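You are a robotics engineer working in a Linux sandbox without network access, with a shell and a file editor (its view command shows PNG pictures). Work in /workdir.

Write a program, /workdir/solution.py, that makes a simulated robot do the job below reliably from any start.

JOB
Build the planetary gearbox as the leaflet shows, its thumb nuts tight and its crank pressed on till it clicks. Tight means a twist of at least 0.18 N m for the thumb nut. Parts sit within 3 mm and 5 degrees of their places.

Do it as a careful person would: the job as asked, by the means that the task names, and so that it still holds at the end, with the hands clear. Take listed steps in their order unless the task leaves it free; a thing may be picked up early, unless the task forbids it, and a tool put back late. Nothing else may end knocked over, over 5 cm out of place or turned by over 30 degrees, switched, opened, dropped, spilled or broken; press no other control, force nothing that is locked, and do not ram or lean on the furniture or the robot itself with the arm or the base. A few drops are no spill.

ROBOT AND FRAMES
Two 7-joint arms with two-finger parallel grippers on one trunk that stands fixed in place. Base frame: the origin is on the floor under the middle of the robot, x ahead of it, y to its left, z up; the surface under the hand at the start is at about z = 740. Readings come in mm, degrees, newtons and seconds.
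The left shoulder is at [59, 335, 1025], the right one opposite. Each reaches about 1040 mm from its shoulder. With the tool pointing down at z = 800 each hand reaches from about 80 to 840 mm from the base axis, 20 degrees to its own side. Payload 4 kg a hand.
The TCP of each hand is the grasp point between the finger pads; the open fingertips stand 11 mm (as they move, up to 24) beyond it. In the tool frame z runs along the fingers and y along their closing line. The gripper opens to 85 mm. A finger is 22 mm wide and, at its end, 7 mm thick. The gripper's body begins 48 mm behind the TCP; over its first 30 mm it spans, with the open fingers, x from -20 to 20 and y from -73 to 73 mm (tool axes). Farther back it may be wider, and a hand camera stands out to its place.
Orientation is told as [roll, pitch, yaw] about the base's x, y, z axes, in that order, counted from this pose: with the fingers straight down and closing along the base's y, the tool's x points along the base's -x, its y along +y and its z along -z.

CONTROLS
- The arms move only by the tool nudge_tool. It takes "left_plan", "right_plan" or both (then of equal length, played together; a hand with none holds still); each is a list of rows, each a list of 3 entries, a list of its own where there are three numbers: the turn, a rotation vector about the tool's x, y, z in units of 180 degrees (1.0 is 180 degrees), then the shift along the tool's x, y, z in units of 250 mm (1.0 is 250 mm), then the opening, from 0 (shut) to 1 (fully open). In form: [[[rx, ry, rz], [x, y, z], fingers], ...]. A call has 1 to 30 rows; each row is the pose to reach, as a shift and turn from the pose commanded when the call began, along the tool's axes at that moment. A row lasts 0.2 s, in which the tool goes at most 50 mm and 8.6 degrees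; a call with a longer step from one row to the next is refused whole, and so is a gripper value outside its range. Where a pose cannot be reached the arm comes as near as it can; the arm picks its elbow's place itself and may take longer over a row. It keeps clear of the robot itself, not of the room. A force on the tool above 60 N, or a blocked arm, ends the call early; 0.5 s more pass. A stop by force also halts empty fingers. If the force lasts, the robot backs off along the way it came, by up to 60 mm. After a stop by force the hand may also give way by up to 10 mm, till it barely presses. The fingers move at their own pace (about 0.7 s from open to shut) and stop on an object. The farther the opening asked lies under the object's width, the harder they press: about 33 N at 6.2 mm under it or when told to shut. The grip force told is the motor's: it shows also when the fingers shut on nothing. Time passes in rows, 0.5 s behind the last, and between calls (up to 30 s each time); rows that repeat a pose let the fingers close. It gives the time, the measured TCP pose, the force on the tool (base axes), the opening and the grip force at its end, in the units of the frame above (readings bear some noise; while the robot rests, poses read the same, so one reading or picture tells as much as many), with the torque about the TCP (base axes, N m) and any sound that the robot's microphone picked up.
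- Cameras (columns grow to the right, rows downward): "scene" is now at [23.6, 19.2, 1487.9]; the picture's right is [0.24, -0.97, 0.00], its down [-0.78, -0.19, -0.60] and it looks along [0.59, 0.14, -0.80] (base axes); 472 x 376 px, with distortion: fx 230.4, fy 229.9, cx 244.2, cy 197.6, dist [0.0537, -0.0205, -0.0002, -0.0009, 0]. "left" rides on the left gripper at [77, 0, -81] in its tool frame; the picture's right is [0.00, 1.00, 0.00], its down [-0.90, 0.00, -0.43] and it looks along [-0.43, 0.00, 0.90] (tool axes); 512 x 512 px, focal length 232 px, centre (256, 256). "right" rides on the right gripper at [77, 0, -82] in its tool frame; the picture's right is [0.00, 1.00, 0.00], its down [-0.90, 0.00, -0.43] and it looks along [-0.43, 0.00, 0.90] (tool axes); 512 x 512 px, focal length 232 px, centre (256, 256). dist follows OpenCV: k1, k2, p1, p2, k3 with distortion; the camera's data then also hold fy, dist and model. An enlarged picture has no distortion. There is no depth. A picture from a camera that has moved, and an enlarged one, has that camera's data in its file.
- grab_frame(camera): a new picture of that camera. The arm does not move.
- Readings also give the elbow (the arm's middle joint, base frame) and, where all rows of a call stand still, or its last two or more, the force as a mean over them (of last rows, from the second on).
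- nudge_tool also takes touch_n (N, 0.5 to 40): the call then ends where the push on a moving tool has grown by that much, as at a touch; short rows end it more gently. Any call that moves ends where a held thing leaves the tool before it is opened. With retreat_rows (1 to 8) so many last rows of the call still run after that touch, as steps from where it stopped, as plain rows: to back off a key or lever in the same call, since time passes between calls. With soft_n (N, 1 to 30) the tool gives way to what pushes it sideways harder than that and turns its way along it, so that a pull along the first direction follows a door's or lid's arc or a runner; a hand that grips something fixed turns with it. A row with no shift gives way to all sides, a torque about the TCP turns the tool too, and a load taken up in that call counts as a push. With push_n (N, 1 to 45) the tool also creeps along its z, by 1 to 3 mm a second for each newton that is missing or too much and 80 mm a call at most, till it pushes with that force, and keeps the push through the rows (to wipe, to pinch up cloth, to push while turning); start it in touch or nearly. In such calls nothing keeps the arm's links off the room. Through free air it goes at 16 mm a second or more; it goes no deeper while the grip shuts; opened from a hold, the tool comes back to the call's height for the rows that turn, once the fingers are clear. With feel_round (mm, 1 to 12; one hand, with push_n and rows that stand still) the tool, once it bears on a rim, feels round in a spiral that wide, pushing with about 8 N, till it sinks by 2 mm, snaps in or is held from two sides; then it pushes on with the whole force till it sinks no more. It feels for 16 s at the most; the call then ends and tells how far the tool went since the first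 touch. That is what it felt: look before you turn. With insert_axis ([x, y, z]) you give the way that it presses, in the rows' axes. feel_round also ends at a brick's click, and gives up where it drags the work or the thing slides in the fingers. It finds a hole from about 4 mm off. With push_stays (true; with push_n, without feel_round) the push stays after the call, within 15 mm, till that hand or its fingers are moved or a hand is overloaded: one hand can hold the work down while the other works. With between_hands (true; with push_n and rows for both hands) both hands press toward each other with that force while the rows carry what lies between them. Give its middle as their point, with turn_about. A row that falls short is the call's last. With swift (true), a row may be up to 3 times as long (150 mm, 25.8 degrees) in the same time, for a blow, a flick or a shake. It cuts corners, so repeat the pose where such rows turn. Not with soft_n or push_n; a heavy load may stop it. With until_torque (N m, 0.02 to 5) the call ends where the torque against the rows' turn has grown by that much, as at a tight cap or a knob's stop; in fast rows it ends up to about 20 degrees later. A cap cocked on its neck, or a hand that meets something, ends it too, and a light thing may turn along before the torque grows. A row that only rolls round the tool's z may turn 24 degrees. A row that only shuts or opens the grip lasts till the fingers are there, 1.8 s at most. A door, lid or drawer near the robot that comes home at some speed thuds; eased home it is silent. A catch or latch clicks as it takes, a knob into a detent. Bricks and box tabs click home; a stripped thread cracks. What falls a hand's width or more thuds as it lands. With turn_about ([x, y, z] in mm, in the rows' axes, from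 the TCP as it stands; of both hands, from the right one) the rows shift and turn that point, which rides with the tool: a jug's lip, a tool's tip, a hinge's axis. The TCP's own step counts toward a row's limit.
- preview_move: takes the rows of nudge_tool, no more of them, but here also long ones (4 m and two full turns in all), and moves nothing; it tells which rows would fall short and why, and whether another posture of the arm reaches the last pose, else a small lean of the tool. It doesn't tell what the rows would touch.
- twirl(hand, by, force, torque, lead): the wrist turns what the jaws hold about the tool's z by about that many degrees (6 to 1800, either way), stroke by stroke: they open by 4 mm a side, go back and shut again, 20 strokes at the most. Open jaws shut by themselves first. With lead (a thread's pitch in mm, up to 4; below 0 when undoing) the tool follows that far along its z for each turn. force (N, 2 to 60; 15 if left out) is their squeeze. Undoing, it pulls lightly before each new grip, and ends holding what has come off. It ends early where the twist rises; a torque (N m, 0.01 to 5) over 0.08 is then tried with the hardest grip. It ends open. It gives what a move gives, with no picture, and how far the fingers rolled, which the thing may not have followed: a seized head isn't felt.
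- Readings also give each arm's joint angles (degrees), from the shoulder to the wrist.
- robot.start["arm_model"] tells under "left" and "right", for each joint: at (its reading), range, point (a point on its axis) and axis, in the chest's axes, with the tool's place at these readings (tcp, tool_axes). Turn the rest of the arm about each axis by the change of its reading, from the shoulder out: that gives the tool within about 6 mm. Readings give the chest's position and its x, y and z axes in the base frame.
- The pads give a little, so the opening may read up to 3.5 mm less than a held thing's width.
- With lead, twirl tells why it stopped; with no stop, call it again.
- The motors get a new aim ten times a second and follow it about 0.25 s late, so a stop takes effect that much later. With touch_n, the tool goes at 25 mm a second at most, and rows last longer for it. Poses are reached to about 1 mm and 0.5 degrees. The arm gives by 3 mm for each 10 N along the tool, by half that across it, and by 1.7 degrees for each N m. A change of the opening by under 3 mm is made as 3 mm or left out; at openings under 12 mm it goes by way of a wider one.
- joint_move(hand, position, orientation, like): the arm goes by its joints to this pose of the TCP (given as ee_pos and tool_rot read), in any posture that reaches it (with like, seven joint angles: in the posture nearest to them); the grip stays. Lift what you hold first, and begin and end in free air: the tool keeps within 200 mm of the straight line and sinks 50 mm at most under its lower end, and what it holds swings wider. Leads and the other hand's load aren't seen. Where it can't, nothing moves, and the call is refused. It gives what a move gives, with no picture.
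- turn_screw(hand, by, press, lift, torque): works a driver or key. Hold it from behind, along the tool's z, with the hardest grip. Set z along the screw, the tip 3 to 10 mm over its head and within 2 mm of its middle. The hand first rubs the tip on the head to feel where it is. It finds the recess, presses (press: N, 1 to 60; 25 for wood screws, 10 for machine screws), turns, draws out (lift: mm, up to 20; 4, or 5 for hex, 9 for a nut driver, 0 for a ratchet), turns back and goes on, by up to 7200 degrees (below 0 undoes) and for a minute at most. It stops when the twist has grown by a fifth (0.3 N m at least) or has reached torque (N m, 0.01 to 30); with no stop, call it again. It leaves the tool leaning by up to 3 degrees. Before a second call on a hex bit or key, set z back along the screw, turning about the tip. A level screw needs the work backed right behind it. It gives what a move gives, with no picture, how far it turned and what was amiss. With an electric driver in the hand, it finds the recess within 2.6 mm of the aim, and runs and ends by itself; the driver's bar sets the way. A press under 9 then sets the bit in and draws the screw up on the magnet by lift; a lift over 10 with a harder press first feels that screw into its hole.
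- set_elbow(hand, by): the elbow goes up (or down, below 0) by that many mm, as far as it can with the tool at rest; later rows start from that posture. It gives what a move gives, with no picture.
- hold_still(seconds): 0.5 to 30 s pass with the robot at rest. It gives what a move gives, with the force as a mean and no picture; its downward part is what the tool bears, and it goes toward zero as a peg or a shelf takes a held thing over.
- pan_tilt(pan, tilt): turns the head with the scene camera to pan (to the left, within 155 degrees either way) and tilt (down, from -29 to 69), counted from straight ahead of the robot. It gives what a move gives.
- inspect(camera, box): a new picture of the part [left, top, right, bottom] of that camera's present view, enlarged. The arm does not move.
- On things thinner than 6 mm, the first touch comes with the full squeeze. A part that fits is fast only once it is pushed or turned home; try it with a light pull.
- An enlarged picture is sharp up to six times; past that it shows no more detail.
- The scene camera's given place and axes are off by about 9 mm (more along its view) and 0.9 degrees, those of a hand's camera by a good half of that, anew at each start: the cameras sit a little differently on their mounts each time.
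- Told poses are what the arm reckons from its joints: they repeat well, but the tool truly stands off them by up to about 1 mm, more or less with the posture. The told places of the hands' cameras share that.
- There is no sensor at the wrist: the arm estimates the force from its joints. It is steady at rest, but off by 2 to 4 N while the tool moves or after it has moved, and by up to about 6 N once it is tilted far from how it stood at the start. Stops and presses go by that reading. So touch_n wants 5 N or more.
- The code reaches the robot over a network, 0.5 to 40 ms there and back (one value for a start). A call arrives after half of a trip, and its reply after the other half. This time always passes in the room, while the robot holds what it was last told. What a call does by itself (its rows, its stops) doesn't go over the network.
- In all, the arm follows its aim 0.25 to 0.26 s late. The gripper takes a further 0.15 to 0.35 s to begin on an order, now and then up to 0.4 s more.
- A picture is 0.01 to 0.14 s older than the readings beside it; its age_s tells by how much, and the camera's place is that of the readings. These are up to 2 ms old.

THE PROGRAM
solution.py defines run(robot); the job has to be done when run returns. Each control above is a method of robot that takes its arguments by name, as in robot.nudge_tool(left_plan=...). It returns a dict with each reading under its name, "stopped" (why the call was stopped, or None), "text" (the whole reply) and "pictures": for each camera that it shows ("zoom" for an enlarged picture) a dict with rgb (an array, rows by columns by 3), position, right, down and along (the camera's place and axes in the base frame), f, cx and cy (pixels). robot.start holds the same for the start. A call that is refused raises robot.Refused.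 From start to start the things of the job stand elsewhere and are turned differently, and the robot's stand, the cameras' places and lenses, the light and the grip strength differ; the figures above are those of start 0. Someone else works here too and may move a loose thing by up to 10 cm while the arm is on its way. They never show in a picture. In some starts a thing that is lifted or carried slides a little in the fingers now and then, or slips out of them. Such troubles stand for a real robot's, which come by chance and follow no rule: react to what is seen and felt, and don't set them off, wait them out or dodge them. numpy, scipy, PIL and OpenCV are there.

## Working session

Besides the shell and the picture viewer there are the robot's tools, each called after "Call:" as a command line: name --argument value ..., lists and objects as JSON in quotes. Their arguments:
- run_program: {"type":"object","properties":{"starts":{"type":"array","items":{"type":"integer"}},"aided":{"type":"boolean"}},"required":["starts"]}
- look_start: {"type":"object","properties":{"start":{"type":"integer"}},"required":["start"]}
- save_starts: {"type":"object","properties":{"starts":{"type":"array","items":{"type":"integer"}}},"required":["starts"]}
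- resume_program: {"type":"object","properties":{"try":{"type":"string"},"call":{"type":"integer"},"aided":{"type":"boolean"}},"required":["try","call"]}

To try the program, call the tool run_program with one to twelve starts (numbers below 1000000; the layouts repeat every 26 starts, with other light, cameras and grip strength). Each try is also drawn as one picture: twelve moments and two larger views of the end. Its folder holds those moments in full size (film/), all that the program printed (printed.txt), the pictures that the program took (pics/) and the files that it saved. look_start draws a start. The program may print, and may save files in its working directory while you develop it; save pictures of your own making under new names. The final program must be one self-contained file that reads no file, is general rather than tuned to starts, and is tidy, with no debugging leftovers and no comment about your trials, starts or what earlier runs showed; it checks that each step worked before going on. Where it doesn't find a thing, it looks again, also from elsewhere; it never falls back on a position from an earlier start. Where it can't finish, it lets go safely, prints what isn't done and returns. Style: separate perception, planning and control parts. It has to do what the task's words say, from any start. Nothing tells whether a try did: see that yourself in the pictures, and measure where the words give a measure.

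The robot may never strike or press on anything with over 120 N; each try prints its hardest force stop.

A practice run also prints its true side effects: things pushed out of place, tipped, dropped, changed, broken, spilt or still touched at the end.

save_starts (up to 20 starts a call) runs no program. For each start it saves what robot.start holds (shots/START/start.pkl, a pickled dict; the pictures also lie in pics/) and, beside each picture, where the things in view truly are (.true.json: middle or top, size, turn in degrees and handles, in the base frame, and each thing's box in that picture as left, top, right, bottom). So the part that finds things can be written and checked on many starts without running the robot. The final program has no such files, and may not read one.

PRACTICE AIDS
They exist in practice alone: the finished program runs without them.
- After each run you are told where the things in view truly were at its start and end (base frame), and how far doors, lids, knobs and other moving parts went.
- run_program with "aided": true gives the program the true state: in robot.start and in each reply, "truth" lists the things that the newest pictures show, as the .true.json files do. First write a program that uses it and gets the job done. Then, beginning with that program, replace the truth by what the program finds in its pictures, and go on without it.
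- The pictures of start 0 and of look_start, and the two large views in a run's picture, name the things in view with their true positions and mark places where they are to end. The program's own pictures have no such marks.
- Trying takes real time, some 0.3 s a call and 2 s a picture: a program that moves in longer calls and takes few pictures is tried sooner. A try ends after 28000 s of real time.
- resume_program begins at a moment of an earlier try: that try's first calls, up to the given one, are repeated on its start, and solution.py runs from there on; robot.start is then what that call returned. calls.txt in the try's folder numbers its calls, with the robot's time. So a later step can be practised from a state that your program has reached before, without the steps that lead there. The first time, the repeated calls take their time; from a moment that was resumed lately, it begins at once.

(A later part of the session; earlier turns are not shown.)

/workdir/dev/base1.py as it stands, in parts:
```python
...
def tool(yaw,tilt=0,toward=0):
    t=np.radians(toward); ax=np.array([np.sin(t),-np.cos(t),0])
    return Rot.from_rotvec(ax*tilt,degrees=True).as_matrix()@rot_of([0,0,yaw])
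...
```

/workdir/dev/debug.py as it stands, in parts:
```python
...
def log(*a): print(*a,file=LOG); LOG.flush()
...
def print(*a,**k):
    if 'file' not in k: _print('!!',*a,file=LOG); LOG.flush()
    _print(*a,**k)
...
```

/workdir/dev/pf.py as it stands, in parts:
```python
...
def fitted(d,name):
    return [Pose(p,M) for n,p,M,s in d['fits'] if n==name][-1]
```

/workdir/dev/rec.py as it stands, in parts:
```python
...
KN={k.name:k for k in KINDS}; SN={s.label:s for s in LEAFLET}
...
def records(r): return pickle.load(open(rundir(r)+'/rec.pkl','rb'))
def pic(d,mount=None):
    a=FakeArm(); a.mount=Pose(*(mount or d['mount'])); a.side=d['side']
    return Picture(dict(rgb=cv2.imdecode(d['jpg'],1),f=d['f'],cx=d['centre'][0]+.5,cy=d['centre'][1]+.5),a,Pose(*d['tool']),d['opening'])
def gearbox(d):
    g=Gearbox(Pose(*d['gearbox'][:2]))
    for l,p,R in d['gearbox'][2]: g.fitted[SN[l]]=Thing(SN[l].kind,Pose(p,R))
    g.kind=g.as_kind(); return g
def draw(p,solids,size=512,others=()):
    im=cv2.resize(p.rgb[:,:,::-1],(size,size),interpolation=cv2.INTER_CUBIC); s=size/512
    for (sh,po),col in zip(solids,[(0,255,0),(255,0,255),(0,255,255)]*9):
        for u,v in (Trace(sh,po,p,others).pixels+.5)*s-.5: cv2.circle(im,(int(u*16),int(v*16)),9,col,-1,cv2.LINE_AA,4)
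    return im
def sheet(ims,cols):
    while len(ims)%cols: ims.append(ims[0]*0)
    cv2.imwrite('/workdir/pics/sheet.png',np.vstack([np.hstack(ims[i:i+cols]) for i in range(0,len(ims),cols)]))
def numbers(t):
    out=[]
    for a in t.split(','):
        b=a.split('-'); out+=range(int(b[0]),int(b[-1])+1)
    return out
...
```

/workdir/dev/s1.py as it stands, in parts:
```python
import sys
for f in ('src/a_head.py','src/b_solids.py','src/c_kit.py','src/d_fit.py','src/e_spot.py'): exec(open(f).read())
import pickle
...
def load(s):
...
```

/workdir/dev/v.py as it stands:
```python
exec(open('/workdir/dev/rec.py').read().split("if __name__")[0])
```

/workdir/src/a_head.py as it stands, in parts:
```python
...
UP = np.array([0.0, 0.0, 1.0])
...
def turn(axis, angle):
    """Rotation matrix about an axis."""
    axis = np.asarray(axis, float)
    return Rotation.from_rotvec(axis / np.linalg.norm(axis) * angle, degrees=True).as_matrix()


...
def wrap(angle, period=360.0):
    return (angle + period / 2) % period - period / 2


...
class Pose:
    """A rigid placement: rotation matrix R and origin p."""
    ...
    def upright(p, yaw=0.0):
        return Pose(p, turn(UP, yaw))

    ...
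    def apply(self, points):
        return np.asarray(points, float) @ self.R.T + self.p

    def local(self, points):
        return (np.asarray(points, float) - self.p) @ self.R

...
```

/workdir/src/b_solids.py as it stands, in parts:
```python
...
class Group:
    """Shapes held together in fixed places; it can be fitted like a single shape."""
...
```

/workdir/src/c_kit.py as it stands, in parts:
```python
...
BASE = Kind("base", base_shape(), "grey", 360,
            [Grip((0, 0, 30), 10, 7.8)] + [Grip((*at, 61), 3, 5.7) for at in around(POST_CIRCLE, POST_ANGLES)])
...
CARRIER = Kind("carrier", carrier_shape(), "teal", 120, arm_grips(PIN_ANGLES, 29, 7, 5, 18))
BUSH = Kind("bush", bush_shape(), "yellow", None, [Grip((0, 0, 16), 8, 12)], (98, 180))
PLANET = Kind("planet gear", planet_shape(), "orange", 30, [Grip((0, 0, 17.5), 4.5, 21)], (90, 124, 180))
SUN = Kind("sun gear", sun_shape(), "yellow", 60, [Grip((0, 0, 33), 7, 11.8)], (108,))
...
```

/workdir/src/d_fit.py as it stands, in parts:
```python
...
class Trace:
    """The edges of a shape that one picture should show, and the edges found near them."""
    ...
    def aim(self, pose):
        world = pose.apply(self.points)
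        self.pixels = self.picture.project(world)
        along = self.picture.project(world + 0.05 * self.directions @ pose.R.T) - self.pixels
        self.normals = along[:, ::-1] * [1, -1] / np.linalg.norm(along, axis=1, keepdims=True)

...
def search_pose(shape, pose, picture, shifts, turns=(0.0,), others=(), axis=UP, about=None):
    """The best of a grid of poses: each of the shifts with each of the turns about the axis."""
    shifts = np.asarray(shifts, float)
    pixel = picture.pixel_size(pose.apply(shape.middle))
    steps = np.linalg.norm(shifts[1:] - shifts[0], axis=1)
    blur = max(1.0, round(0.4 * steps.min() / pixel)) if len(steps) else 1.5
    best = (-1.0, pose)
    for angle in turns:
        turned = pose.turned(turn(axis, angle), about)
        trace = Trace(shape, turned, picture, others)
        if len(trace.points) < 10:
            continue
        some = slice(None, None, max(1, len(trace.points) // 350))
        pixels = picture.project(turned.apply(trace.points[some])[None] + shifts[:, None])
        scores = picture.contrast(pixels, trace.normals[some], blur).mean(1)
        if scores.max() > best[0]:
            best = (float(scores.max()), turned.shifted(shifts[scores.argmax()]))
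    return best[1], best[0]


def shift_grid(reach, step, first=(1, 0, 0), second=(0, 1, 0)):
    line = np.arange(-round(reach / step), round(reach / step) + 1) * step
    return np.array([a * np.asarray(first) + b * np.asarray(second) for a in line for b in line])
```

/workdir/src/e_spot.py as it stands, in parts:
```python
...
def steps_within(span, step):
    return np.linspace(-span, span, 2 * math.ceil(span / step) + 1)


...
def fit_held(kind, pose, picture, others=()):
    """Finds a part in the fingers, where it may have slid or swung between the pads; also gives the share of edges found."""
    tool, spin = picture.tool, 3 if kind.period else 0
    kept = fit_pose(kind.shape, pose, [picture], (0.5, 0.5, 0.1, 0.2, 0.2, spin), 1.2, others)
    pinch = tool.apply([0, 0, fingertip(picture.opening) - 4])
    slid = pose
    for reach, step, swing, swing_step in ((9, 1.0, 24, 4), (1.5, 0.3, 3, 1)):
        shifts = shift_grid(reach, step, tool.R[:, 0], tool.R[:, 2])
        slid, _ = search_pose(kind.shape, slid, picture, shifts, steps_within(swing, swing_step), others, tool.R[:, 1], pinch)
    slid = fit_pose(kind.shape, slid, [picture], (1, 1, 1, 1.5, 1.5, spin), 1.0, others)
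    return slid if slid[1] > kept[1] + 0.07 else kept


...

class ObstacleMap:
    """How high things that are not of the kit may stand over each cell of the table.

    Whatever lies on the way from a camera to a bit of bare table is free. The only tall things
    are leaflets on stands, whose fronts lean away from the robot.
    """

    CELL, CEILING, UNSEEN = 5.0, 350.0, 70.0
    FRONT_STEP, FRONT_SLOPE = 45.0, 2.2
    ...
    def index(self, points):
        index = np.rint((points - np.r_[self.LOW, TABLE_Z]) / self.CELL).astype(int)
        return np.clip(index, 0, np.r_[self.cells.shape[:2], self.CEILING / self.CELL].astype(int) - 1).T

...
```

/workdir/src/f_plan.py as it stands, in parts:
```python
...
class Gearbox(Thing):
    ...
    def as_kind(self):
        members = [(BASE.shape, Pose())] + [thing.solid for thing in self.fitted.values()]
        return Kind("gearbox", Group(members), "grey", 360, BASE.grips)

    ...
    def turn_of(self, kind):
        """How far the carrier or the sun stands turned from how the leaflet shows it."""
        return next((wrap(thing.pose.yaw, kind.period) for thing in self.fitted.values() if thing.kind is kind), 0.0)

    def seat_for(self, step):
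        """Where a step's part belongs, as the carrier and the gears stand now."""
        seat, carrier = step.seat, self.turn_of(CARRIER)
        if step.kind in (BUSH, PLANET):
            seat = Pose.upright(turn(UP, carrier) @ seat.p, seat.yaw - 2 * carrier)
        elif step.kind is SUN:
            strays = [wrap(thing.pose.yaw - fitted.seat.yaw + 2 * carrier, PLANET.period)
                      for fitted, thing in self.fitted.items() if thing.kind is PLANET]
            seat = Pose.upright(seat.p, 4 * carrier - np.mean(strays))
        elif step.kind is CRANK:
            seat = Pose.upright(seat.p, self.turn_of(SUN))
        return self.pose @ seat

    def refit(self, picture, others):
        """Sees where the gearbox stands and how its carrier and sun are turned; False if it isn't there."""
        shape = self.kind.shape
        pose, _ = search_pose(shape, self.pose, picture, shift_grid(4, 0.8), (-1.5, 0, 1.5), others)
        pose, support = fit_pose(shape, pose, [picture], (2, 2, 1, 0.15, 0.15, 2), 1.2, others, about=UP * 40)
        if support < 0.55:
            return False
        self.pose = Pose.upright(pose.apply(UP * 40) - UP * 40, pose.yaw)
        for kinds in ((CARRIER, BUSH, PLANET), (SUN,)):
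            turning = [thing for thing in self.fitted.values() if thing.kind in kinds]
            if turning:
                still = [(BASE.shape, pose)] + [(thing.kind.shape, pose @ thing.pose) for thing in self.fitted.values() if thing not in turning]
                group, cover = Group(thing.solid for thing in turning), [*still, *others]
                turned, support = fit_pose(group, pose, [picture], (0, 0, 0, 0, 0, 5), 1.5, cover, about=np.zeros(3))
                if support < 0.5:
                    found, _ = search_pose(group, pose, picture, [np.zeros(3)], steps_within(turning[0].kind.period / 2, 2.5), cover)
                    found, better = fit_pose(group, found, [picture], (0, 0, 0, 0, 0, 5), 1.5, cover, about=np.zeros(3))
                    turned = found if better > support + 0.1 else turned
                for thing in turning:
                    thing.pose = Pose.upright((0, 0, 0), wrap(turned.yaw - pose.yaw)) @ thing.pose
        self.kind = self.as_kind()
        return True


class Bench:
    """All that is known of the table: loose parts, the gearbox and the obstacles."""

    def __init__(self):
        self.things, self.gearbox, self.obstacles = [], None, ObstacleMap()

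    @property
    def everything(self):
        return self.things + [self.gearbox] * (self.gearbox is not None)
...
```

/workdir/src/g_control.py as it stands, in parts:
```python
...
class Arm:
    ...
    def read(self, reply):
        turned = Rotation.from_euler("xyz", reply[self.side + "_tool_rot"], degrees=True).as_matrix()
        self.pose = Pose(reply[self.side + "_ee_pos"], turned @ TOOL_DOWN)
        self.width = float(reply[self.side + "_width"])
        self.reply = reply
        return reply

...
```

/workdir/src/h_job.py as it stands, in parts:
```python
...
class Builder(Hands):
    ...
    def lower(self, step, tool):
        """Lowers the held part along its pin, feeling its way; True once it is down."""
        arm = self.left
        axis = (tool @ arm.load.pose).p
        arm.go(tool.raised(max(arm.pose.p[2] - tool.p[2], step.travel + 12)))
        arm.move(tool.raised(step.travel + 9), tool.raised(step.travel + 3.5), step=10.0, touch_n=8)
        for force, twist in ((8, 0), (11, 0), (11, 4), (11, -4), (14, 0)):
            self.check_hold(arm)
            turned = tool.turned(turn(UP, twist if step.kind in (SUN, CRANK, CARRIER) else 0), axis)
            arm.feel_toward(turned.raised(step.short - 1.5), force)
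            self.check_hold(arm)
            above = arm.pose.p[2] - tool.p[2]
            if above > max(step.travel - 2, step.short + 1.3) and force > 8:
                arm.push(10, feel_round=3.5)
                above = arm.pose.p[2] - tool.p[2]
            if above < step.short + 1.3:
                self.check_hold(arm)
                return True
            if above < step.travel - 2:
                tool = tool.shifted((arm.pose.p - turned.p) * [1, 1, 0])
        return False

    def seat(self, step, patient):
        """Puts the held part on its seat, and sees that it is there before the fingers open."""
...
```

```bash
cd /workdir && sed -n '69,103p' runs/019_start11/log.txt | grep -v "bench:" | sed 's/stopped in row [0-9]* (left hand): //' | cut -c1-200; echo ==1; sed -n '44,56p' runs/019_start1/log.txt | cut -c1-200; echo ==2; grep -B14 -A8 "fingers missed" runs/019_start2/log.txt | cut -c1-200; echo ==6;  grep -B8 -A22 "has slid" runs/019_start6/log.txt | cut -c1-200
```

```text
STEP bush 2 call 115 clock 258.7 cpu 98
  take left bush [772.91 177.07 740.  ] yaw 0.0 lean 0.0 tilt 12 wrist [664.  53.   6.]
   fit #41 bush [772.41 177.51 740.  ] yaw 0.0 lean 0.0 sup 0.86 d [-0.5   0.45  0.  ] [0. 0. 0.]
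     fingers 0 -> 11.5 at [769.9 178.3 771.4] force [0.9, 2.3, -0.2]
  set down [410.  80. 740.] yaw -60.0 lean 0.0 wrist [380.  16. -64.]
   held #42 bush sup 0.84 d [ 0.05  0.28 -0.01] [ 0.  0. -0.]
     stop touch [409.3  82.4 771.2] [1.8, 3.4, -0.5] w 11.5 {}
     fingers 24 -> 23.9 at [409.3  82.4 771.2] force [1.7, 3.2, -0.5]
  take left bush [410.23  80.16 740.  ] yaw -60.0 lean 0.0 tilt 0 wrist [434.  31.  -2.]
   fit #43 bush [409.98  79.8  740.  ] yaw -60.0 lean 0.0 sup 0.81 d [-0.25 -0.36  0.  ] [0. 0. 0.]
     fingers 0 -> 12.1 at [410.   79.9 773.1] force [1.5, 1.6, 0.2]
   held #44 bush sup 0.86 d [-0.49 -0.14  0.01] [ 0. -0.  0.]
   fit #45 group [637.41 131.24 740.49] yaw -80.2 lean 0.8 sup 0.73 d [0.86 0.67 0.85] [ 0.5 -0.7  0.2]
   fit #45 group [637.41 131.24 740.49] yaw -80.5 lean 0.8 sup 0.77 d [0. 0. 0.] [-0.  -0.  -0.3]
   lowered True [-0.23 -0.19 -0.47] [1.7, 3.0, 1.5]
   held #46 bush sup 0.90 d [-2.75 -0.54 -2.26] [0.1 2.9 0. ]
   held #47 bush sup 0.85 d [ 2.39 -0.13  1.8 ] [-0.6 -3.1  0. ]
!! bush 2: the bush has slid in the fingers
  set down [410.  80. 740.] yaw -47.0 lean 0.0 wrist [437.  32.  11.]
   held #48 bush sup 0.88 d [-0.01  0.01  0.01] [0. 0. 0.]
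     stop touch [411.1  79.4 773. ] [1.0, 3.3, 1.2] w 12.1 {}
     fingers 24 -> 24.5 at [411.1  79.4 773. ] force [1.2, 3.2, 0.8]
STEP bush 2 call 152 clock 321.8 cpu 108
  take left bush [410.29  79.9  740.  ] yaw -47.0 lean 0.0 tilt 0 wrist [434.  31.  -4.]
   fit #49 bush [410.82  79.44 740.  ] yaw -47.0 lean 0.0 sup 0.84 d [ 0.53 -0.46  0.  ] [0. 0. 0.]
     fingers 0 -> 12.1 at [411.1  79.3 772.6] force [1.3, 2.5, 1.0]
   held #50 bush sup 0.87 d [-0.25  0.05 -0.  ] [-0. -0. -0.]
   fit #51 group [637.48 130.9  739.7 ] yaw -80.3 lean 0.2 sup 0.75 d [-0.28 -0.01 -0.79] [ 0.2  0.1 -0.1]
   fit #51 group [637.48 130.9  739.7 ] yaw -80.6 lean 0.2 sup 0.81 d [0. 0. 0.] [-0.  -0.  -0.3]
   lowered True [0.01 0.38 0.2 ] [1.1, 1.7, 1.7]
   held #52 bush sup 0.84 d [0.   0.01 0.  ] [-0. -0.  0.]
     fingers 19 -> 18.9 at [649.8 158.8 794. ] force [1.1, 1.8, 0.6]
   fit #53 group [637.64 131.32 740.36] yaw -80.2 lean 0.8 sup 0.75 d [ 0.12 -0.27  0.66] [ 0.6 -0.5  0.1]
   fit #53 group [637.64 131.32 740.36] yaw -80.5 lean 0.8 sup 0.73 d [0. 0. 0.] [-0.   0.  -0.3]
   onpin #54 bush sup 0.86 d [ 0.11 -0.37 -0.92] [-0.2  0.1  0. ]
==1
STEP carrier call 86 clock 203.7 cpu 89
  take left carrier [650.59 422.21 740.  ] yaw -3.3 lean 0.0 tilt 0 wrist [627.  58.  17.]
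   fit #29 carrier [650.83 421.85 740.  ] yaw -3.3 lean 0.0 sup 0.73 d [ 0.24 -0.36  0.  ] [0.  0.  0.1]
     fingers 0 -> 0.0 at [676.7 434.6 766.3] force [-0.7, 0.9, -0.4]
     fingers 30 -> 30.0 at [676.8 434.6 766.3] force [-0.7, 0.9, -0.5]
!! carrier: the fingers missed the carrier
  bench: bearing 765,-22 l0 r0.71; bridge 702,283 l0 r0.90; bush 611,65 l0 r0.84; bush 615,164 l0 r0.82; bush 369,-238 l0 r0.77; carrier 574,397 l0 r0.69; crank 631,-72 l90 r0.82; gearbox 478,76 l0 r1
STEP carrier call 95 clock 219.4 cpu 92
  take left carrier [574.46 404.94 740.  ] yaw -5.4 lean 0.0 tilt 0 wrist [550.  46.  15.]
   fit #31 carrier [574.68 404.7  740.  ] yaw -5.6 lean 0.0 sup 0.76 d [ 0.21 -0.25  0.  ] [ 0.   0.  -0.2]
     fingers 0 -> 18.0 at [601.2 416.1 766. ] force [-0.9, 0.7, -0.8]
   held #32 carrier sup 0.74 d [ 0.59  0.19 -0.03] [ 0.1 -0.1 -0.7]
   fit #33 group [476.78  67.91 738.59] yaw -3.8 lean 0.4 sup 0.83 d [-0.05  0.29 -0.78] [ 0.2  0.3 -0.1]
==2
   fit #65 group [566.55 158.85 739.5 ] yaw -174.3 lean 0.1 sup 0.76 d [-0.01 -0.25  0.1 ] [-0.1 -0.1  0.2]
   fit #65 group [566.55 158.85 739.5 ] yaw -174.2 lean 0.1 sup 0.74 d [0. 0. 0.] [0.  0.  0.1]
   lowered True [-0.05 -0.5   0.47] [-1.8, 1.2, 3.8]
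   held #66 planet gear sup 0.78 d [ 0.02 -0.   -0.02] [-0.  -0.1  0.1]
     miss [ 0.3  1.1 -2. ] rows 2 {} force [-1.5, 1.1, 0.4] t 458.9
     fingers 28 -> 28.4 at [595.  147.8 800.5] force [-1.5, 1.1, 0.4]
   fit #67 group [565.91 158.96 739.12] yaw -174.0 lean 0.3 sup 0.74 d [ 0.21  0.03 -0.38] [-0.2 -0.3  0.3]
   fit #67 group [565.91 158.96 739.12] yaw -173.9 lean 0.3 sup 0.72 d [0. 0. 0.] [-0.   0.   0.1]
   onpin #68 planet gear sup 0.76 d [ 0.03 -0.19  0.6 ] [ 0.1  0.2 -0.4]
STEP planet gear 3 call 228 clock 460.1 cpu 148
  take right planet gear [ 832.75 -123.96  740.  ] yaw 6.5 lean 0.0 tilt 24 wrist [670.  41.  -2.]
   fit #69 planet gear [ 832.39 -123.97  740.  ] yaw 6.5 lean 0.0 sup 0.68 d [-0.36 -0.01  0.  ] [0. 0. 0.]
     fingers 0 -> 0.0 at [ 827.3 -125.   777.1] force [-0.1, 0.7, 0.4]
     fingers 33 -> 32.7 at [ 827.3 -125.   777.1] force [-0.2, 0.7, 0.8]
!! planet gear 3: the fingers missed the planet gear
  bench: bearing 612,-233 l0 r0.59; bridge 700,402 l0 r0.91; crank 449,15 l90 r0.81; gearbox 567,151 l0 r1.00; planet gear 823,-184 l0 r0.73; ring gear 465,341 l0 r0.79; spacer 730,57 l0 r0.64; spacer
STEP planet gear 3 call 240 clock 467.9 cpu 151
  take right planet gear [ 823.18 -183.81  740.  ] yaw -7.7 lean 0.0 tilt 35 wrist [692.  60. -86.]
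   fit #71 planet gear [ 823.   -183.94  740.  ] yaw -7.6 lean 0.0 sup 0.58 d [-0.17 -0.14  0.  ] [0.  0.  0.2]
     fingers 0 -> 20.8 at [ 818.9 -180.   778.4] force [-1.0, 1.0, 0.0]
  set down [370.  40. 740.] yaw 172.3 lean 0.0 wrist [500.  54. 138.]
   held #72 planet gear sup 0.79 d [ 0.01 -0.39 -0.03] [ 0.  -0.1 -0.1]
     stop stopped in row 3 (right hand): touch [374.8  35.  778.8] [1.8, 0.5, 0.2] w 20.8 {}
==6
   fit #109 group [651.41 185.04 740.03] yaw -87.3 lean 0.2 sup 0.68 d [0. 0. 0.] [ 0. -0. -0.]
   fit #109 group [651.41 185.04 740.03] yaw -87.6 lean 0.2 sup 0.73 d [0. 0. 0.] [ 0.  -0.  -0.2]
   onpin #110 spacer sup 0.91 d [-0.01 -0.04  0.85] [ 0.1  0.  -0. ]
STEP bridge call 363 clock 719.1 cpu 220
  take left bridge [757.52 470.98 740.  ] yaw 9.3 lean 0.0 tilt 0 wrist [684.  69.  29.]
   fit #111 bridge [758.12 470.89 740.  ] yaw 9.3 lean 0.0 sup 0.79 d [ 0.6 -0.1  0. ] [ 0.  0. -0.]
     fingers 0 -> 13.9 at [731.9 449.6 766.3] force [-0.4, -0.8, 1.8]
   held #112 bridge sup 0.80 d [-0.18  0.05 -2.23] [ 2.7  1.6 -0. ]
!! bridge: the bridge has slid in the fingers
  set down [394.52 -80.72 740.  ] yaw -87.4 lean 0.0 wrist [482.  34.  -8.]
   held #113 bridge sup 0.77 d [ 0.03 -0.   -0.03] [0.  0.1 0. ]
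     miss [-0.1 -0.6  2.2] rows 3 {'touch_n': 5} force [-1.1, -1.1, 6.5] t 750.7
     fingers 26 -> 26.1 at [375.7 -51.2 766.8] force [-1.1, -1.4, 2.8]
STEP bridge call 382 clock 754.5 cpu 224
  take left bridge [394.65 -80.96 740.  ] yaw -87.4 lean 0.0 tilt 0 wrist [499.  39.  -7.]
   fit #114 bridge [394.64 -80.62 740.  ] yaw -87.5 lean 0.0 sup 0.81 d [-0.    0.34  0.  ] [ 0.   0.  -0.1]
     fingers 0 -> 13.9 at [376.3 -52.  766. ] force [-0.3, -0.5, 3.0]
   held #115 bridge sup 0.81 d [-0.12 -0.15  0.12] [ 0.2  0.  -0.1]
   fit #116 group [651.12 184.84 739.94] yaw -87.4 lean 0.2 sup 0.73 d [-0.45 -0.2  -0.09] [ 0.1  0.2 -0.1]
   fit #116 group [651.12 184.84 739.94] yaw -87.3 lean 0.2 sup 0.68 d [0. 0. 0.] [-0.  -0.   0.1]
   fit #116 group [651.12 184.84 739.94] yaw -87.1 lean 0.2 sup 0.70 d [0. 0. 0.] [ 0.  -0.   0.3]
   lowered True [ 0.14 -0.08  0.28] [-2.1, 1.6, 4.1]
   held #117 bridge sup 0.83 d [ 0.02 -0.01 -0.  ] [ 0.  -0.1  0. ]
     fingers 21 -> 20.9 at [632.9 213.5 814. ] force [-1.0, 0.9, 3.0]
   fit #118 group [650.83 184.6  739.53] yaw -87.4 lean 0.3 sup 0.77 d [-0.45 -0.18 -0.41] [0.  0.3 0. ]
   fit #118 group [650.83 184.6  739.53] yaw -87.5 lean 0.3 sup 0.74 d [0. 0. 0.] [ 0.  -0.  -0.1]
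   fit #118 group [650.83 184.6  739.53] yaw -87.8 lean 0.3 sup 0.74 d [0. 0. 0.] [ 0.   0.  -0.4]
   onpin #119 bridge sup 0.85 d [-0.02  0.29  0.86] [-0.  -0.2  0.1]
STEP upper bearing call 398 clock 780.0 cpu 239
  take left bearing [818.33 167.21 740.  ] yaw 0.0 lean 0.0 tilt 12 wrist [709.  64.   5.]
   fit #120 bearing [818.91 167.24 740.  ] yaw 0.0 lean 0.0 sup 0.84 d [-0.62  0.02  0.  ] [0. 0. 0.]
```

```bash
cd /workdir && cat > dev/sum.py <<'E'
"""sum.py RUN : one line per step"""
import sys,glob,re
for d in sorted(glob.glob(f'/workdir/runs/{sys.argv[1]}*')):
    print('==',d.split('/')[-1]); out=''
    for l in open(d+'/log.txt'):
        l=l.rstrip()
        if l.startswith('STEP'):
            if out: print(out)
            m=re.match(r'STEP (.*) call (\d+)',l); out=f'{m[1].replace(" gear","").replace("thumb ","")} @{m[2]}:'; inl=0
        elif l.startswith('  take'): m=re.search(r'take (\w).*tilt (\d+)',l); out+=f' T{m[1]}{m[2] if m[2]!="0" else ""}'
        elif l.startswith('  set down'): out+=' D'
        elif l.startswith('   held'):
            m=re.search(r'sup ([\d.]+) d \[(.*?)\] \[(.*?)\]',l); dd=max(abs(float(x)) for x in m[2].split())
            if dd>1.2 or float(m[1])<.6: out+=f' h({m[1]} {dd:.1f})'
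        elif l.startswith('     stop') and 'touch' in l: out+='.'
        elif 'feel_round' in l: out+=' FR'
        elif l.startswith('   lowered'): m=re.search(r'lowered (\w)\w+ \[(.*?)\]',l); v=[float(x) for x in m[2].split()]; out+=f' L{m[1]}{v[2]:.1f}'
        elif l.startswith('   onpin'): m=re.search(r'sup ([\d.]+) d \[(.*?)\]',l); out+=f' on({m[1]} {float(m[2].split()[2]):.1f})'
        elif l.startswith('!!'): out+=' '+l.split(': ',1)[-1].join('<>')[:90]
        elif 'twirl' in l: m=re.search(r"'stopped': (\S+).*rolled': ([-\d.]+)",l); out+=f' {float(m[2]):.0f}{"" if m[1].startswith("None") else "!"}'
        elif "'heard'" in l and l.startswith('     >'): out+=' '+re.search(r"'heard': '(.*?)'",l)[1].upper()
    print(out)
E
python3 dev/sum.py 019_start2; python3 dev/sum.py 019_start6; python3 dev/sum.py 019_start1/ | head -16
```

```text
== 019_start2
lower bearing @67: Tl LT1.3 on(0.89 0.5)
carrier @90: Tl LT0.5 on(0.73 -0.4)
bush 1 @108: Tl LT0.1 on(0.76 0.3)
bush 2 @125: Tl LT1.1 on(0.79 -0.2)
bush 3 @141: Tr D. Tl LT0.1 on(0.76 1.0)
planet 1 @174: Tl LT0.3 on(0.78 0.6)
planet 2 @191: Tr D Tl LT0.5 on(0.76 0.6)
planet 3 @228: Tr24 <the fingers missed the planet gear>
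planet 3 @240: Tr35 D. Tl LT-0.1 on(0.79 0.8)
sun @273: Tl12 D. Tl LT0.8 on(0.66 0.2)
ring @306: Tl LT0.1 on(0.72 0.3)
spacer 1 @323: Tl LT0.7 on(0.81 0.7)
spacer 2 @340: Tl LT0.6 on(0.90 0.5)
spacer 3 @358: Tl12 D. Tl LT-0.3 on(0.88 0.9)
bridge @388: Tl LT0.5 on(0.86 0.7)
upper bearing @406: Tr D. Tl LF2.9 LT2.2 on(0.87 -0.0)
nut 1 @451: Tl LT5.4 910 720 553! 1! on(0.80 -0.4)
nut 2 @471: Tr12 D. Tl LT6.1 910 720 552! 25 on(0.86 0.2)
nut 3 @508: Tr D Tl LT5.6 930 720 502! 25 on(0.81 -0.2)
crank @548: Tr D h(0.66 1.3) Tl45 D. Tl h(0.57 0.3) LT1.1 on(0.62 1.4). SNAP <!! The gearbox is built.>
== 019_start6
lower bearing @60: Tl12 D. Tl LT0.5 on(0.86 0.4)
carrier @93: Tl LT1.0 on(0.72 -0.3)
bush 1 @113: Tl LT0.5 on(0.77 0.2)
bush 2 @129: Tl LT0.2 on(0.75 0.8)
bush 3 @145: Tr D Tl LT0.7 on(0.80 0.5)
planet 1 @182: Tl LT-0.5 on(0.77 -0.3)
planet 2 @201: Tl LT-0.2 on(0.80 0.5)
planet 3 @217: Tl24 D. Tl LT0.8 on(0.80 0.5)
sun @247: Tl12 D Tl LT0.7 on(0.73 1.3)
ring @280: Tl LT-0.2 on(0.70 0.7)
spacer 1 @297: Tl LT0.0 on(0.96 0.2)
spacer 2 @316: Tl LT0.0 on(0.91 0.0)
spacer 3 @333: Tl24 D. Tl LT0.6 on(0.91 0.8)
bridge @363: Tl h(0.80 2.2) <the bridge has slid in the fingers> D
bridge @382: Tl LT0.3 on(0.85 0.9)
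upper bearing @398: Tl12 D. Tl LT1.5 on(0.92 -0.9)
nut 1 @430: Tl LT5.9 890 890 399! 14! on(0.80 0.1)
nut 2 @450: Tl LT7.4 920 900 322! 25 on(0.85 -0.3)
nut 3 @470: Tl LT5.6 900 900 373! 1! on(0.83 -0.8)
crank @491: Tl45 D. Tl LT0.4 on(0.65 0.6) SNAP <!! The gearbox is built.>
== calls.txtTraceback (most recent call last):
  File "/workdir/dev/sum.py", line 5, in <module>
    for l in open(d+'/log.txt'):
             ~~~~^^^^^^^^^^^^^^
NotADirectoryError: [Errno 20] Not a directory: '/workdir/runs/019_start1/calls.txt/log.txt'
```

```bash
cd /workdir && python3 - <<'E'
import re
def sub(f,a,b,n=1):
    s=open(f).read(); assert s.count(a)>=1,(f,a); open(f,'w').write(s.replace(a,b) if n==0 else s.replace(a,b,n))
sub('src/d_fit.py','''    best = (-1.0, pose)
    for angle in turns:
        turned = pose.turned(turn(axis, angle), about)
        trace = Trace(shape, turned, picture, others)
        if len(trace.points) < 10:
            continue
''','''    best, traced_at = (-1.0, pose), math.inf
    for angle in turns:
        turned = pose.turned(turn(axis, angle), about)
        if abs(angle - traced_at) > 7:
            trace, traced_at = Trace(shape, turned, picture, others), angle
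        if len(trace.points) < 10:
            continue
        trace.aim(turned)
''')
s=open('src/f_plan.py').read()
a=s.index('    def refit(self'); b=s.index('class Bench:')
s=s[:a]+'''    def refit(self, picture, others):
        """Sees where the gearbox stands and how its carrier and sun are turned; False if it isn't there."""
        shape = self.kind.shape
        for reach, turns in ((4, 1.5), (14, 7.5)):
            pose, _ = search_pose(shape, self.pose, picture, shift_grid(reach, 0.6 + reach / 20), steps_within(turns, 1.5), others)
            pose, support = fit_pose(shape, pose, [picture], (2, 2, 1, 0.15, 0.15, 2), 1.2, others, about=UP * 40)
            if support > 0.52:
                self.pose = Pose.upright(pose.apply(UP * 40) - UP * 40, pose.yaw)
                self.follow_turn((CARRIER, BUSH, PLANET), pose, picture, others)
                self.follow_turn((SUN,), pose, picture, others)
                self.kind = self.as_kind()
                return True
        return False

    def follow_turn(self, kinds, base, picture, others):
        """Updates the parts of these kinds, which turn together about the shaft."""
        turning = [thing for thing in self.fitted.values() if thing.kind in kinds]
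        if turning:
            still = [(thing.kind.shape, base @ thing.pose) for thing in self.fitted.values() if thing not in turning]
            angle = fit_turn(Group(thing.solid for thing in turning), base, kinds[0].period, picture, [(BASE.shape, base), *still, *others])
            for thing in turning:
                thing.pose = Pose.upright((0, 0, 0), angle) @ thing.pose


'''+s[b:]
s=s.replace('''            seat = Pose.upright(seat.p, self.turn_of(SUN))''','''            seat = Pose.upright(seat.p, 4 * carrier + wrap(self.turn_of(SUN) - 4 * carrier, SUN.period))''')
open('src/f_plan.py','w').write(s)
sub('src/e_spot.py','''class ObstacleMap:''','''def fit_turn(shape, pose, period, picture, others):
    """How far a shape has turned about its z axis."""
    def refined(start):
        return fit_pose(shape, start, [picture], (0, 0, 0, 0, 0, 5), 1.2, others, about=np.zeros(3))

    best, support = refined(pose)
    for span, gain in ((12, 0.02), (period / 2, 0.08)):
        if support < 0.8 - 3 * gain:
            found, better = refined(search_pose(shape, pose, picture, [np.zeros(3)], steps_within(span, 1.5), others)[0])
            if better > support + gain:
                best, support = found, better
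    return wrap(best.yaw - pose.yaw)


class ObstacleMap:''')
sub('src/e_spot.py','''    return slid if slid[1] > kept[1] + 0.07 else kept''','''    sideways = abs((slid[0].apply(pose.local(pinch)) - pinch) @ tool.R[:, 0])
    return slid if slid[1] > kept[1] + 0.07 + 0.025 * sideways else kept''')
E
cat > dev/t_refit.py <<'E'
exec(open('/workdir/dev/v.py').read())
import time
_f=fit_pose
def fit_pose(*a,**k):
    r=_f(*a,**k); print('     ',round(r[0].yaw,1),round(r[1],2),end=''); return r
R=records(sys.argv[1])
for i in numbers(sys.argv[2]):
    d=R[i]; g=gearbox(d); p=pic(d); o=[]
    if d['load']: o=[(KN[d['load'][0]].shape,p.tool@Pose(*d['load'][1:]))]
    else: o=[(SN[d['step']].kind.shape,g.seat_for(SN[d['step']]))]
    t=time.process_time(); ok=g.refit(p,o); print('\n',i,d['step'],ok,round(g.turn_of(CARRIER),1),round(g.turn_of(SUN),1),round(time.process_time()-t,1))
E
python3 dev/t_refit.py 019_start11 67,73,75,97,119; python3 dev/t_refit.py 019_start1 119,121,127,169,175,189 2>&1 | tail -20
```

```text
      -80.2 0.75      -80.6 0.77
 67 planet gear 1 True -2.6 0.0 1.3
      -80.6 0.75      -80.8 0.76
 73 planet gear 2 True -2.9 0.0 1.4
      -80.1 0.72      -80.5 0.65      -80.5 0.65
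 75 planet gear 2 True -3.3 0.0 2.7
      -81.2 0.67      -81.3 0.65      -81.3 0.65
 97 planet gear 2 True -3.4 0.0 3.0
      -80.6 0.52      -80.6 0.52
 119 planet gear 2 False -3.5 0.0 3.4
      -3.6 0.71      -3.7 0.67      -3.7 0.67      -4.1 0.67      -4.1 0.66
 119 bridge True 3.4 14.4 6.6
      -3.7 0.74      -3.7 0.73      -3.7 0.73      -3.7 0.51      -9.7 0.53      -9.8 0.52
 121 bridge True 3.4 8.3 7.2
      -3.7 0.66      -3.7 0.64      -3.7 0.64      -3.1 0.71      -3.0 0.71
 127 upper bearing True 3.4 15.0 6.3
      -4.0 0.68      -3.9 0.64      -3.9 0.64      -6.1 0.62      -8.9 0.62
 169 upper bearing True 3.1 9.8 6.2
      -3.7 0.73      -3.8 0.7      -3.8 0.7      -1.7 0.69      -1.5 0.69
 175 thumb nut 1 True 3.1 11.5 5.9
      -5.3 0.77      -5.5 0.76      -9.6 0.53      -1.6 0.47      -1.3 0.45
 189 thumb nut 3 True 2.9 6.3 6.1
```

```bash
cd /workdir && cat > dev/t_a.py <<'E'
exec(open('/workdir/dev/v.py').read())
R=records('019_start11')
d=R[76]; g=gearbox(d); st=SN['planet gear 2']; seat=g.seat_for(st)
print(seat.p,g.pose.p,g.pose.yaw,[(s.label,t.pose.p,round(t.pose.yaw,1)) for s,t in g.fitted.items()])
ims=[draw(pic(R[i]),[(g.kind.shape,g.pose),(PLANET.shape,seat)],760) for i in (75,76)]
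sheet(ims,2)
E
python3 dev/t_a.py
```

```text
[649.45 158.95 764.39] [637.56 131.4  739.89] -80.06308662616632 [('lower bearing', array([ 0.,  0., 10.]), 89.8), ('carrier', array([ 0. ,  0. , 11.5]), 116.7), ('bush 1', array([26.8 , 13.49, 22.7 ]), 105.2), ('bush 2', array([-25.08,  16.46,  22.7 ]), 92.5), ('bush 3', array([ -1.72, -29.95,  22.7 ]), 123.3), ('planet gear 1', array([26.8 , 13.49, 24.5 ]), 79.0)]
```

View /workdir/pics/sheet.png

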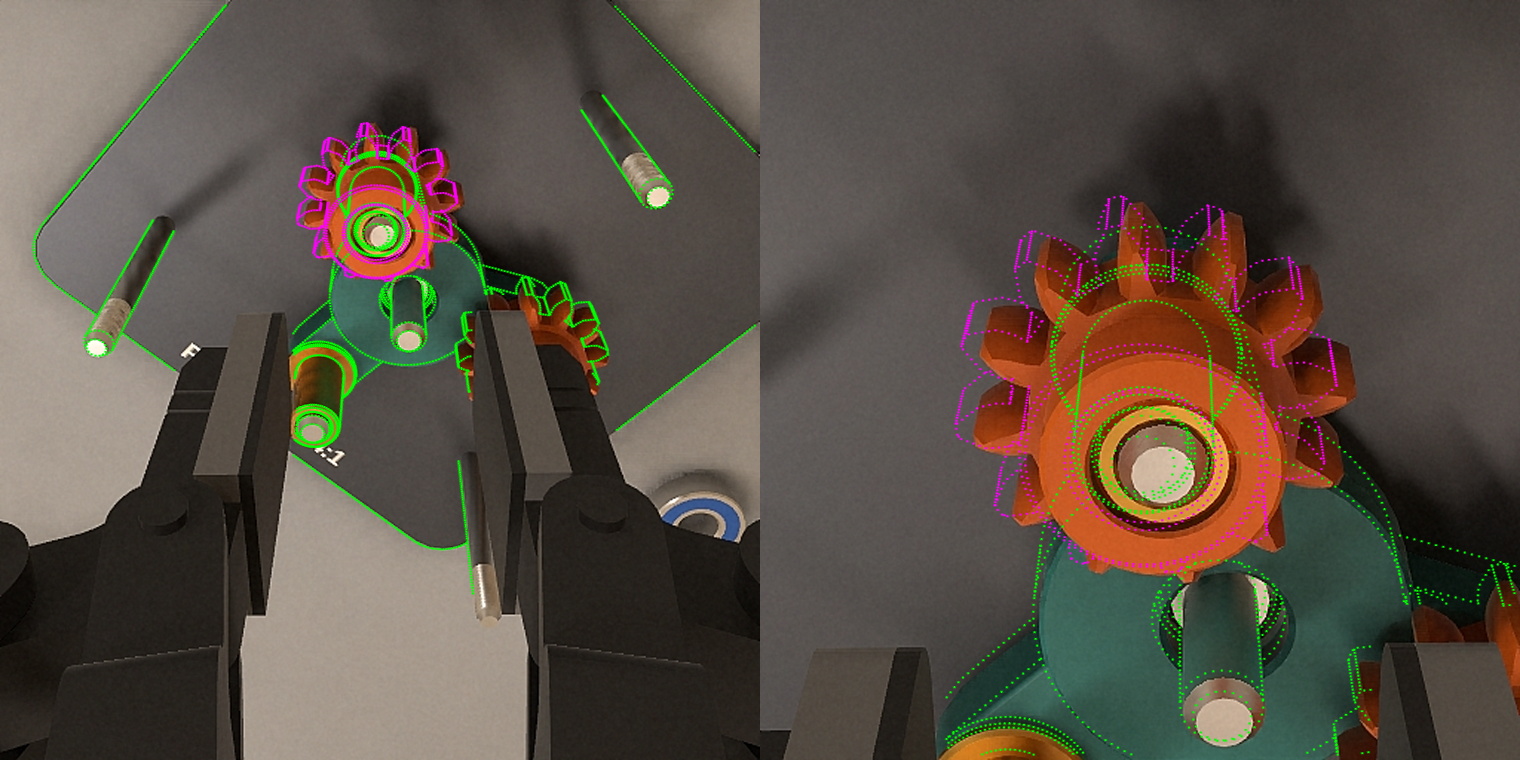

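```bash
cd /workdir && ls runs/019_start11/pics | head -5; ls runs/019_start11/pics | wc -l; sed -n '236,258p' runs/019_start11/calls.txt | cut -c1-200; python3 - <<'E'
import glob,json,pickle
import numpy as np
fs=sorted(glob.glob('/workdir/runs/019_start11/pics/*zoom*.json'))
print(len(fs)); print(fs[:3])
R=pickle.load(open('/workdir/runs/019_start11/rec.pkl','rb'))
for i in (73,74,75,76): print(i,R[i]['tool'][0],R[i]['clock'],R[i]['f'],R[i]['centre'])
if fs: print(json.load(open(fs[min(75,len(fs)-1)])))
E
```

```text
000_left.json
000_left.png
000_right.json
000_right.png
000_scene.json
508
236 482.0 s nudge_tool
237 483.4 s nudge_tool
238 484.5 s nudge_tool
239 485.9 s nudge_tool
240 487.4 s nudge_tool
241 491.6 s nudge_tool
242 492.4 s nudge_tool
243 496.3 s nudge_tool
244 496.3 s inspect
245 500.2 s nudge_tool
246 502.1 s nudge_tool
247 503.6 s nudge_tool
248 505.0 s nudge_tool
249 507.8 s nudge_tool
250 507.8 s inspect
251 509.5 s inspect
252 513.4 s nudge_tool
253 516.5 s nudge_tool
254 516.6 s inspect
255 519.6 s nudge_tool
256 520.8 s nudge_tool
257 520.8 s inspect
258 522.4 s inspect
251
['/workdir/runs/019_start11/pics/007_zoom.json', '/workdir/runs/019_start11/pics/010_zoom.json', '/workdir/runs/019_start11/pics/012_zoom.json']
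73 [650.5 158.5 862.5] 507.8 606.3 [250.3 156.2]
74 [651.4 158.8 802.2] 516.5 1381.7 [237.6  59. ]
75 [651.1 157.9 854.2] 520.8 579.6 [249.3 146.9]
76 [651.1 157.9 854.2] 520.8 1381.7 [249.5 285.3]
{'position': [697.4, 218.9, 936.6], 'right': [0.7993, -0.6009, -0.0149], 'down': [-0.5382, -0.7265, 0.4273], 'along': [-0.2676, -0.3335, -0.904], 'f': 579.6, 'cx': 249.8, 'cy': 147.4, 'age_s': 0.053}
```

```bash
cd /workdir && python3 - <<'E'
import glob,json,pickle
import numpy as np
np.set_printoptions(precision=2,suppress=True)
for run in ('019_start11','019_start2'):
    fs=sorted(glob.glob(f'/workdir/runs/{run}/pics/*zoom*.json'))
    R=pickle.load(open(f'/workdir/runs/{run}/rec.pkl','rb'))
    J=[json.load(open(f)) for f in fs]
    big=[]
    for i in range(1,len(R)):
        if np.allclose(R[i]['tool'][0],R[i-1]['tool'][0]):
            d=np.subtract(J[i]['position'],J[i-1]['position']); a=np.degrees(np.linalg.norm(np.subtract(J[i]['along'],J[i-1]['along'])))
            big.append((i,np.linalg.norm(d).round(2),round(a,2)))
    print(run,[(i,float(d),float(a)) for i,d,a in big])
    # told camera vs tool at last reply
    out=[]
    for i,(r,j) in enumerate(zip(R,J)):
        if r['side']=='left':
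            out.append((np.array(j['position'])-r['tool'][0])@r['tool'][1])
    out=np.array(out); print(np.median(out,0),np.percentile(np.linalg.norm(out-np.median(out,0),axis=1),[50,75,90,97,100]))
E
cat runs/019_start11/pics/25[78]_zoom.json
```

```text
019_start11 [(25, 0.37, 0.03), (28, 0.32, 0.03), (31, 0.42, 0.04), (34, 0.2, 0.01), (37, 0.37, 0.04), (40, 0.32, 0.04), (45, 0.22, 0.02), (51, 0.67, 0.07), (54, 0.73, 0.1), (59, 0.2, 0.07), (62, 0.92, 0.08), (65, 0.59, 0.06), (68, 0.35, 0.05), (73, 0.64, 0.05), (76, 0.47, 0.03), (97, 0.24, 0.03), (99, 0.14, 0.01), (119, 0.42, 0.17), (139, 0.41, 0.01), (141, 0.28, 0.07), (161, 1.57, 0.2), (163, 0.1, 0.02), (183, 0.51, 0.06), (185, 0.22, 0.01), (205, 0.14, 0.08), (207, 0.17, 0.03), (227, 0.14, 0.01), (229, 0.1, 0.01), (249, 0.32, 0.03)]
[ 76.4   -0.33 -82.34] [0.42 0.59 0.69 0.99 2.25]
019_start2 [(25, 0.6, 0.11), (28, 0.4, 0.04), (31, 0.62, 0.08), (34, 0.14, 0.0), (37, 0.52, 0.16), (40, 0.51, 0.06), (43, 0.1, 0.02), (46, 0.24, 0.09), (51, 0.46, 0.09), (54, 0.44, 0.05), (57, 0.37, 0.02), (60, 0.2, 0.01), (65, 0.14, 0.03), (68, 0.17, 0.03), (75, 0.42, 0.03), (78, 0.61, 0.08), (83, 0.51, 0.08), (86, 0.14, 0.0), (89, 0.22, 0.02), (92, 0.46, 0.04), (95, 0.3, 0.03), (98, 0.3, 0.02), (101, 0.17, 0.02), (104, 0.41, 0.03), (109, 0.51, 0.02), (112, 0.41, 0.05), (115, 0.32, 0.01), (118, 0.76, 0.08), (123, 1.14, 0.16), (125, 0.3, 0.04), (128, 0.4, 0.03), (131, 1.07, 0.14), (134, 0.28, 0.04), (139, 0.37, 0.18), (142, 0.46, 0.02), (147, 0.95, 0.18), (150, 0.24, 0.04), (157, 0.24, 0.07), (160, 0.55, 0.1)]
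[ 77.27  -0.59 -82.34] [0.47 0.66 1.09 1.44 1.73]cat: 'runs/019_start11/pics/25[78]_zoom.json': No such file or directory
```

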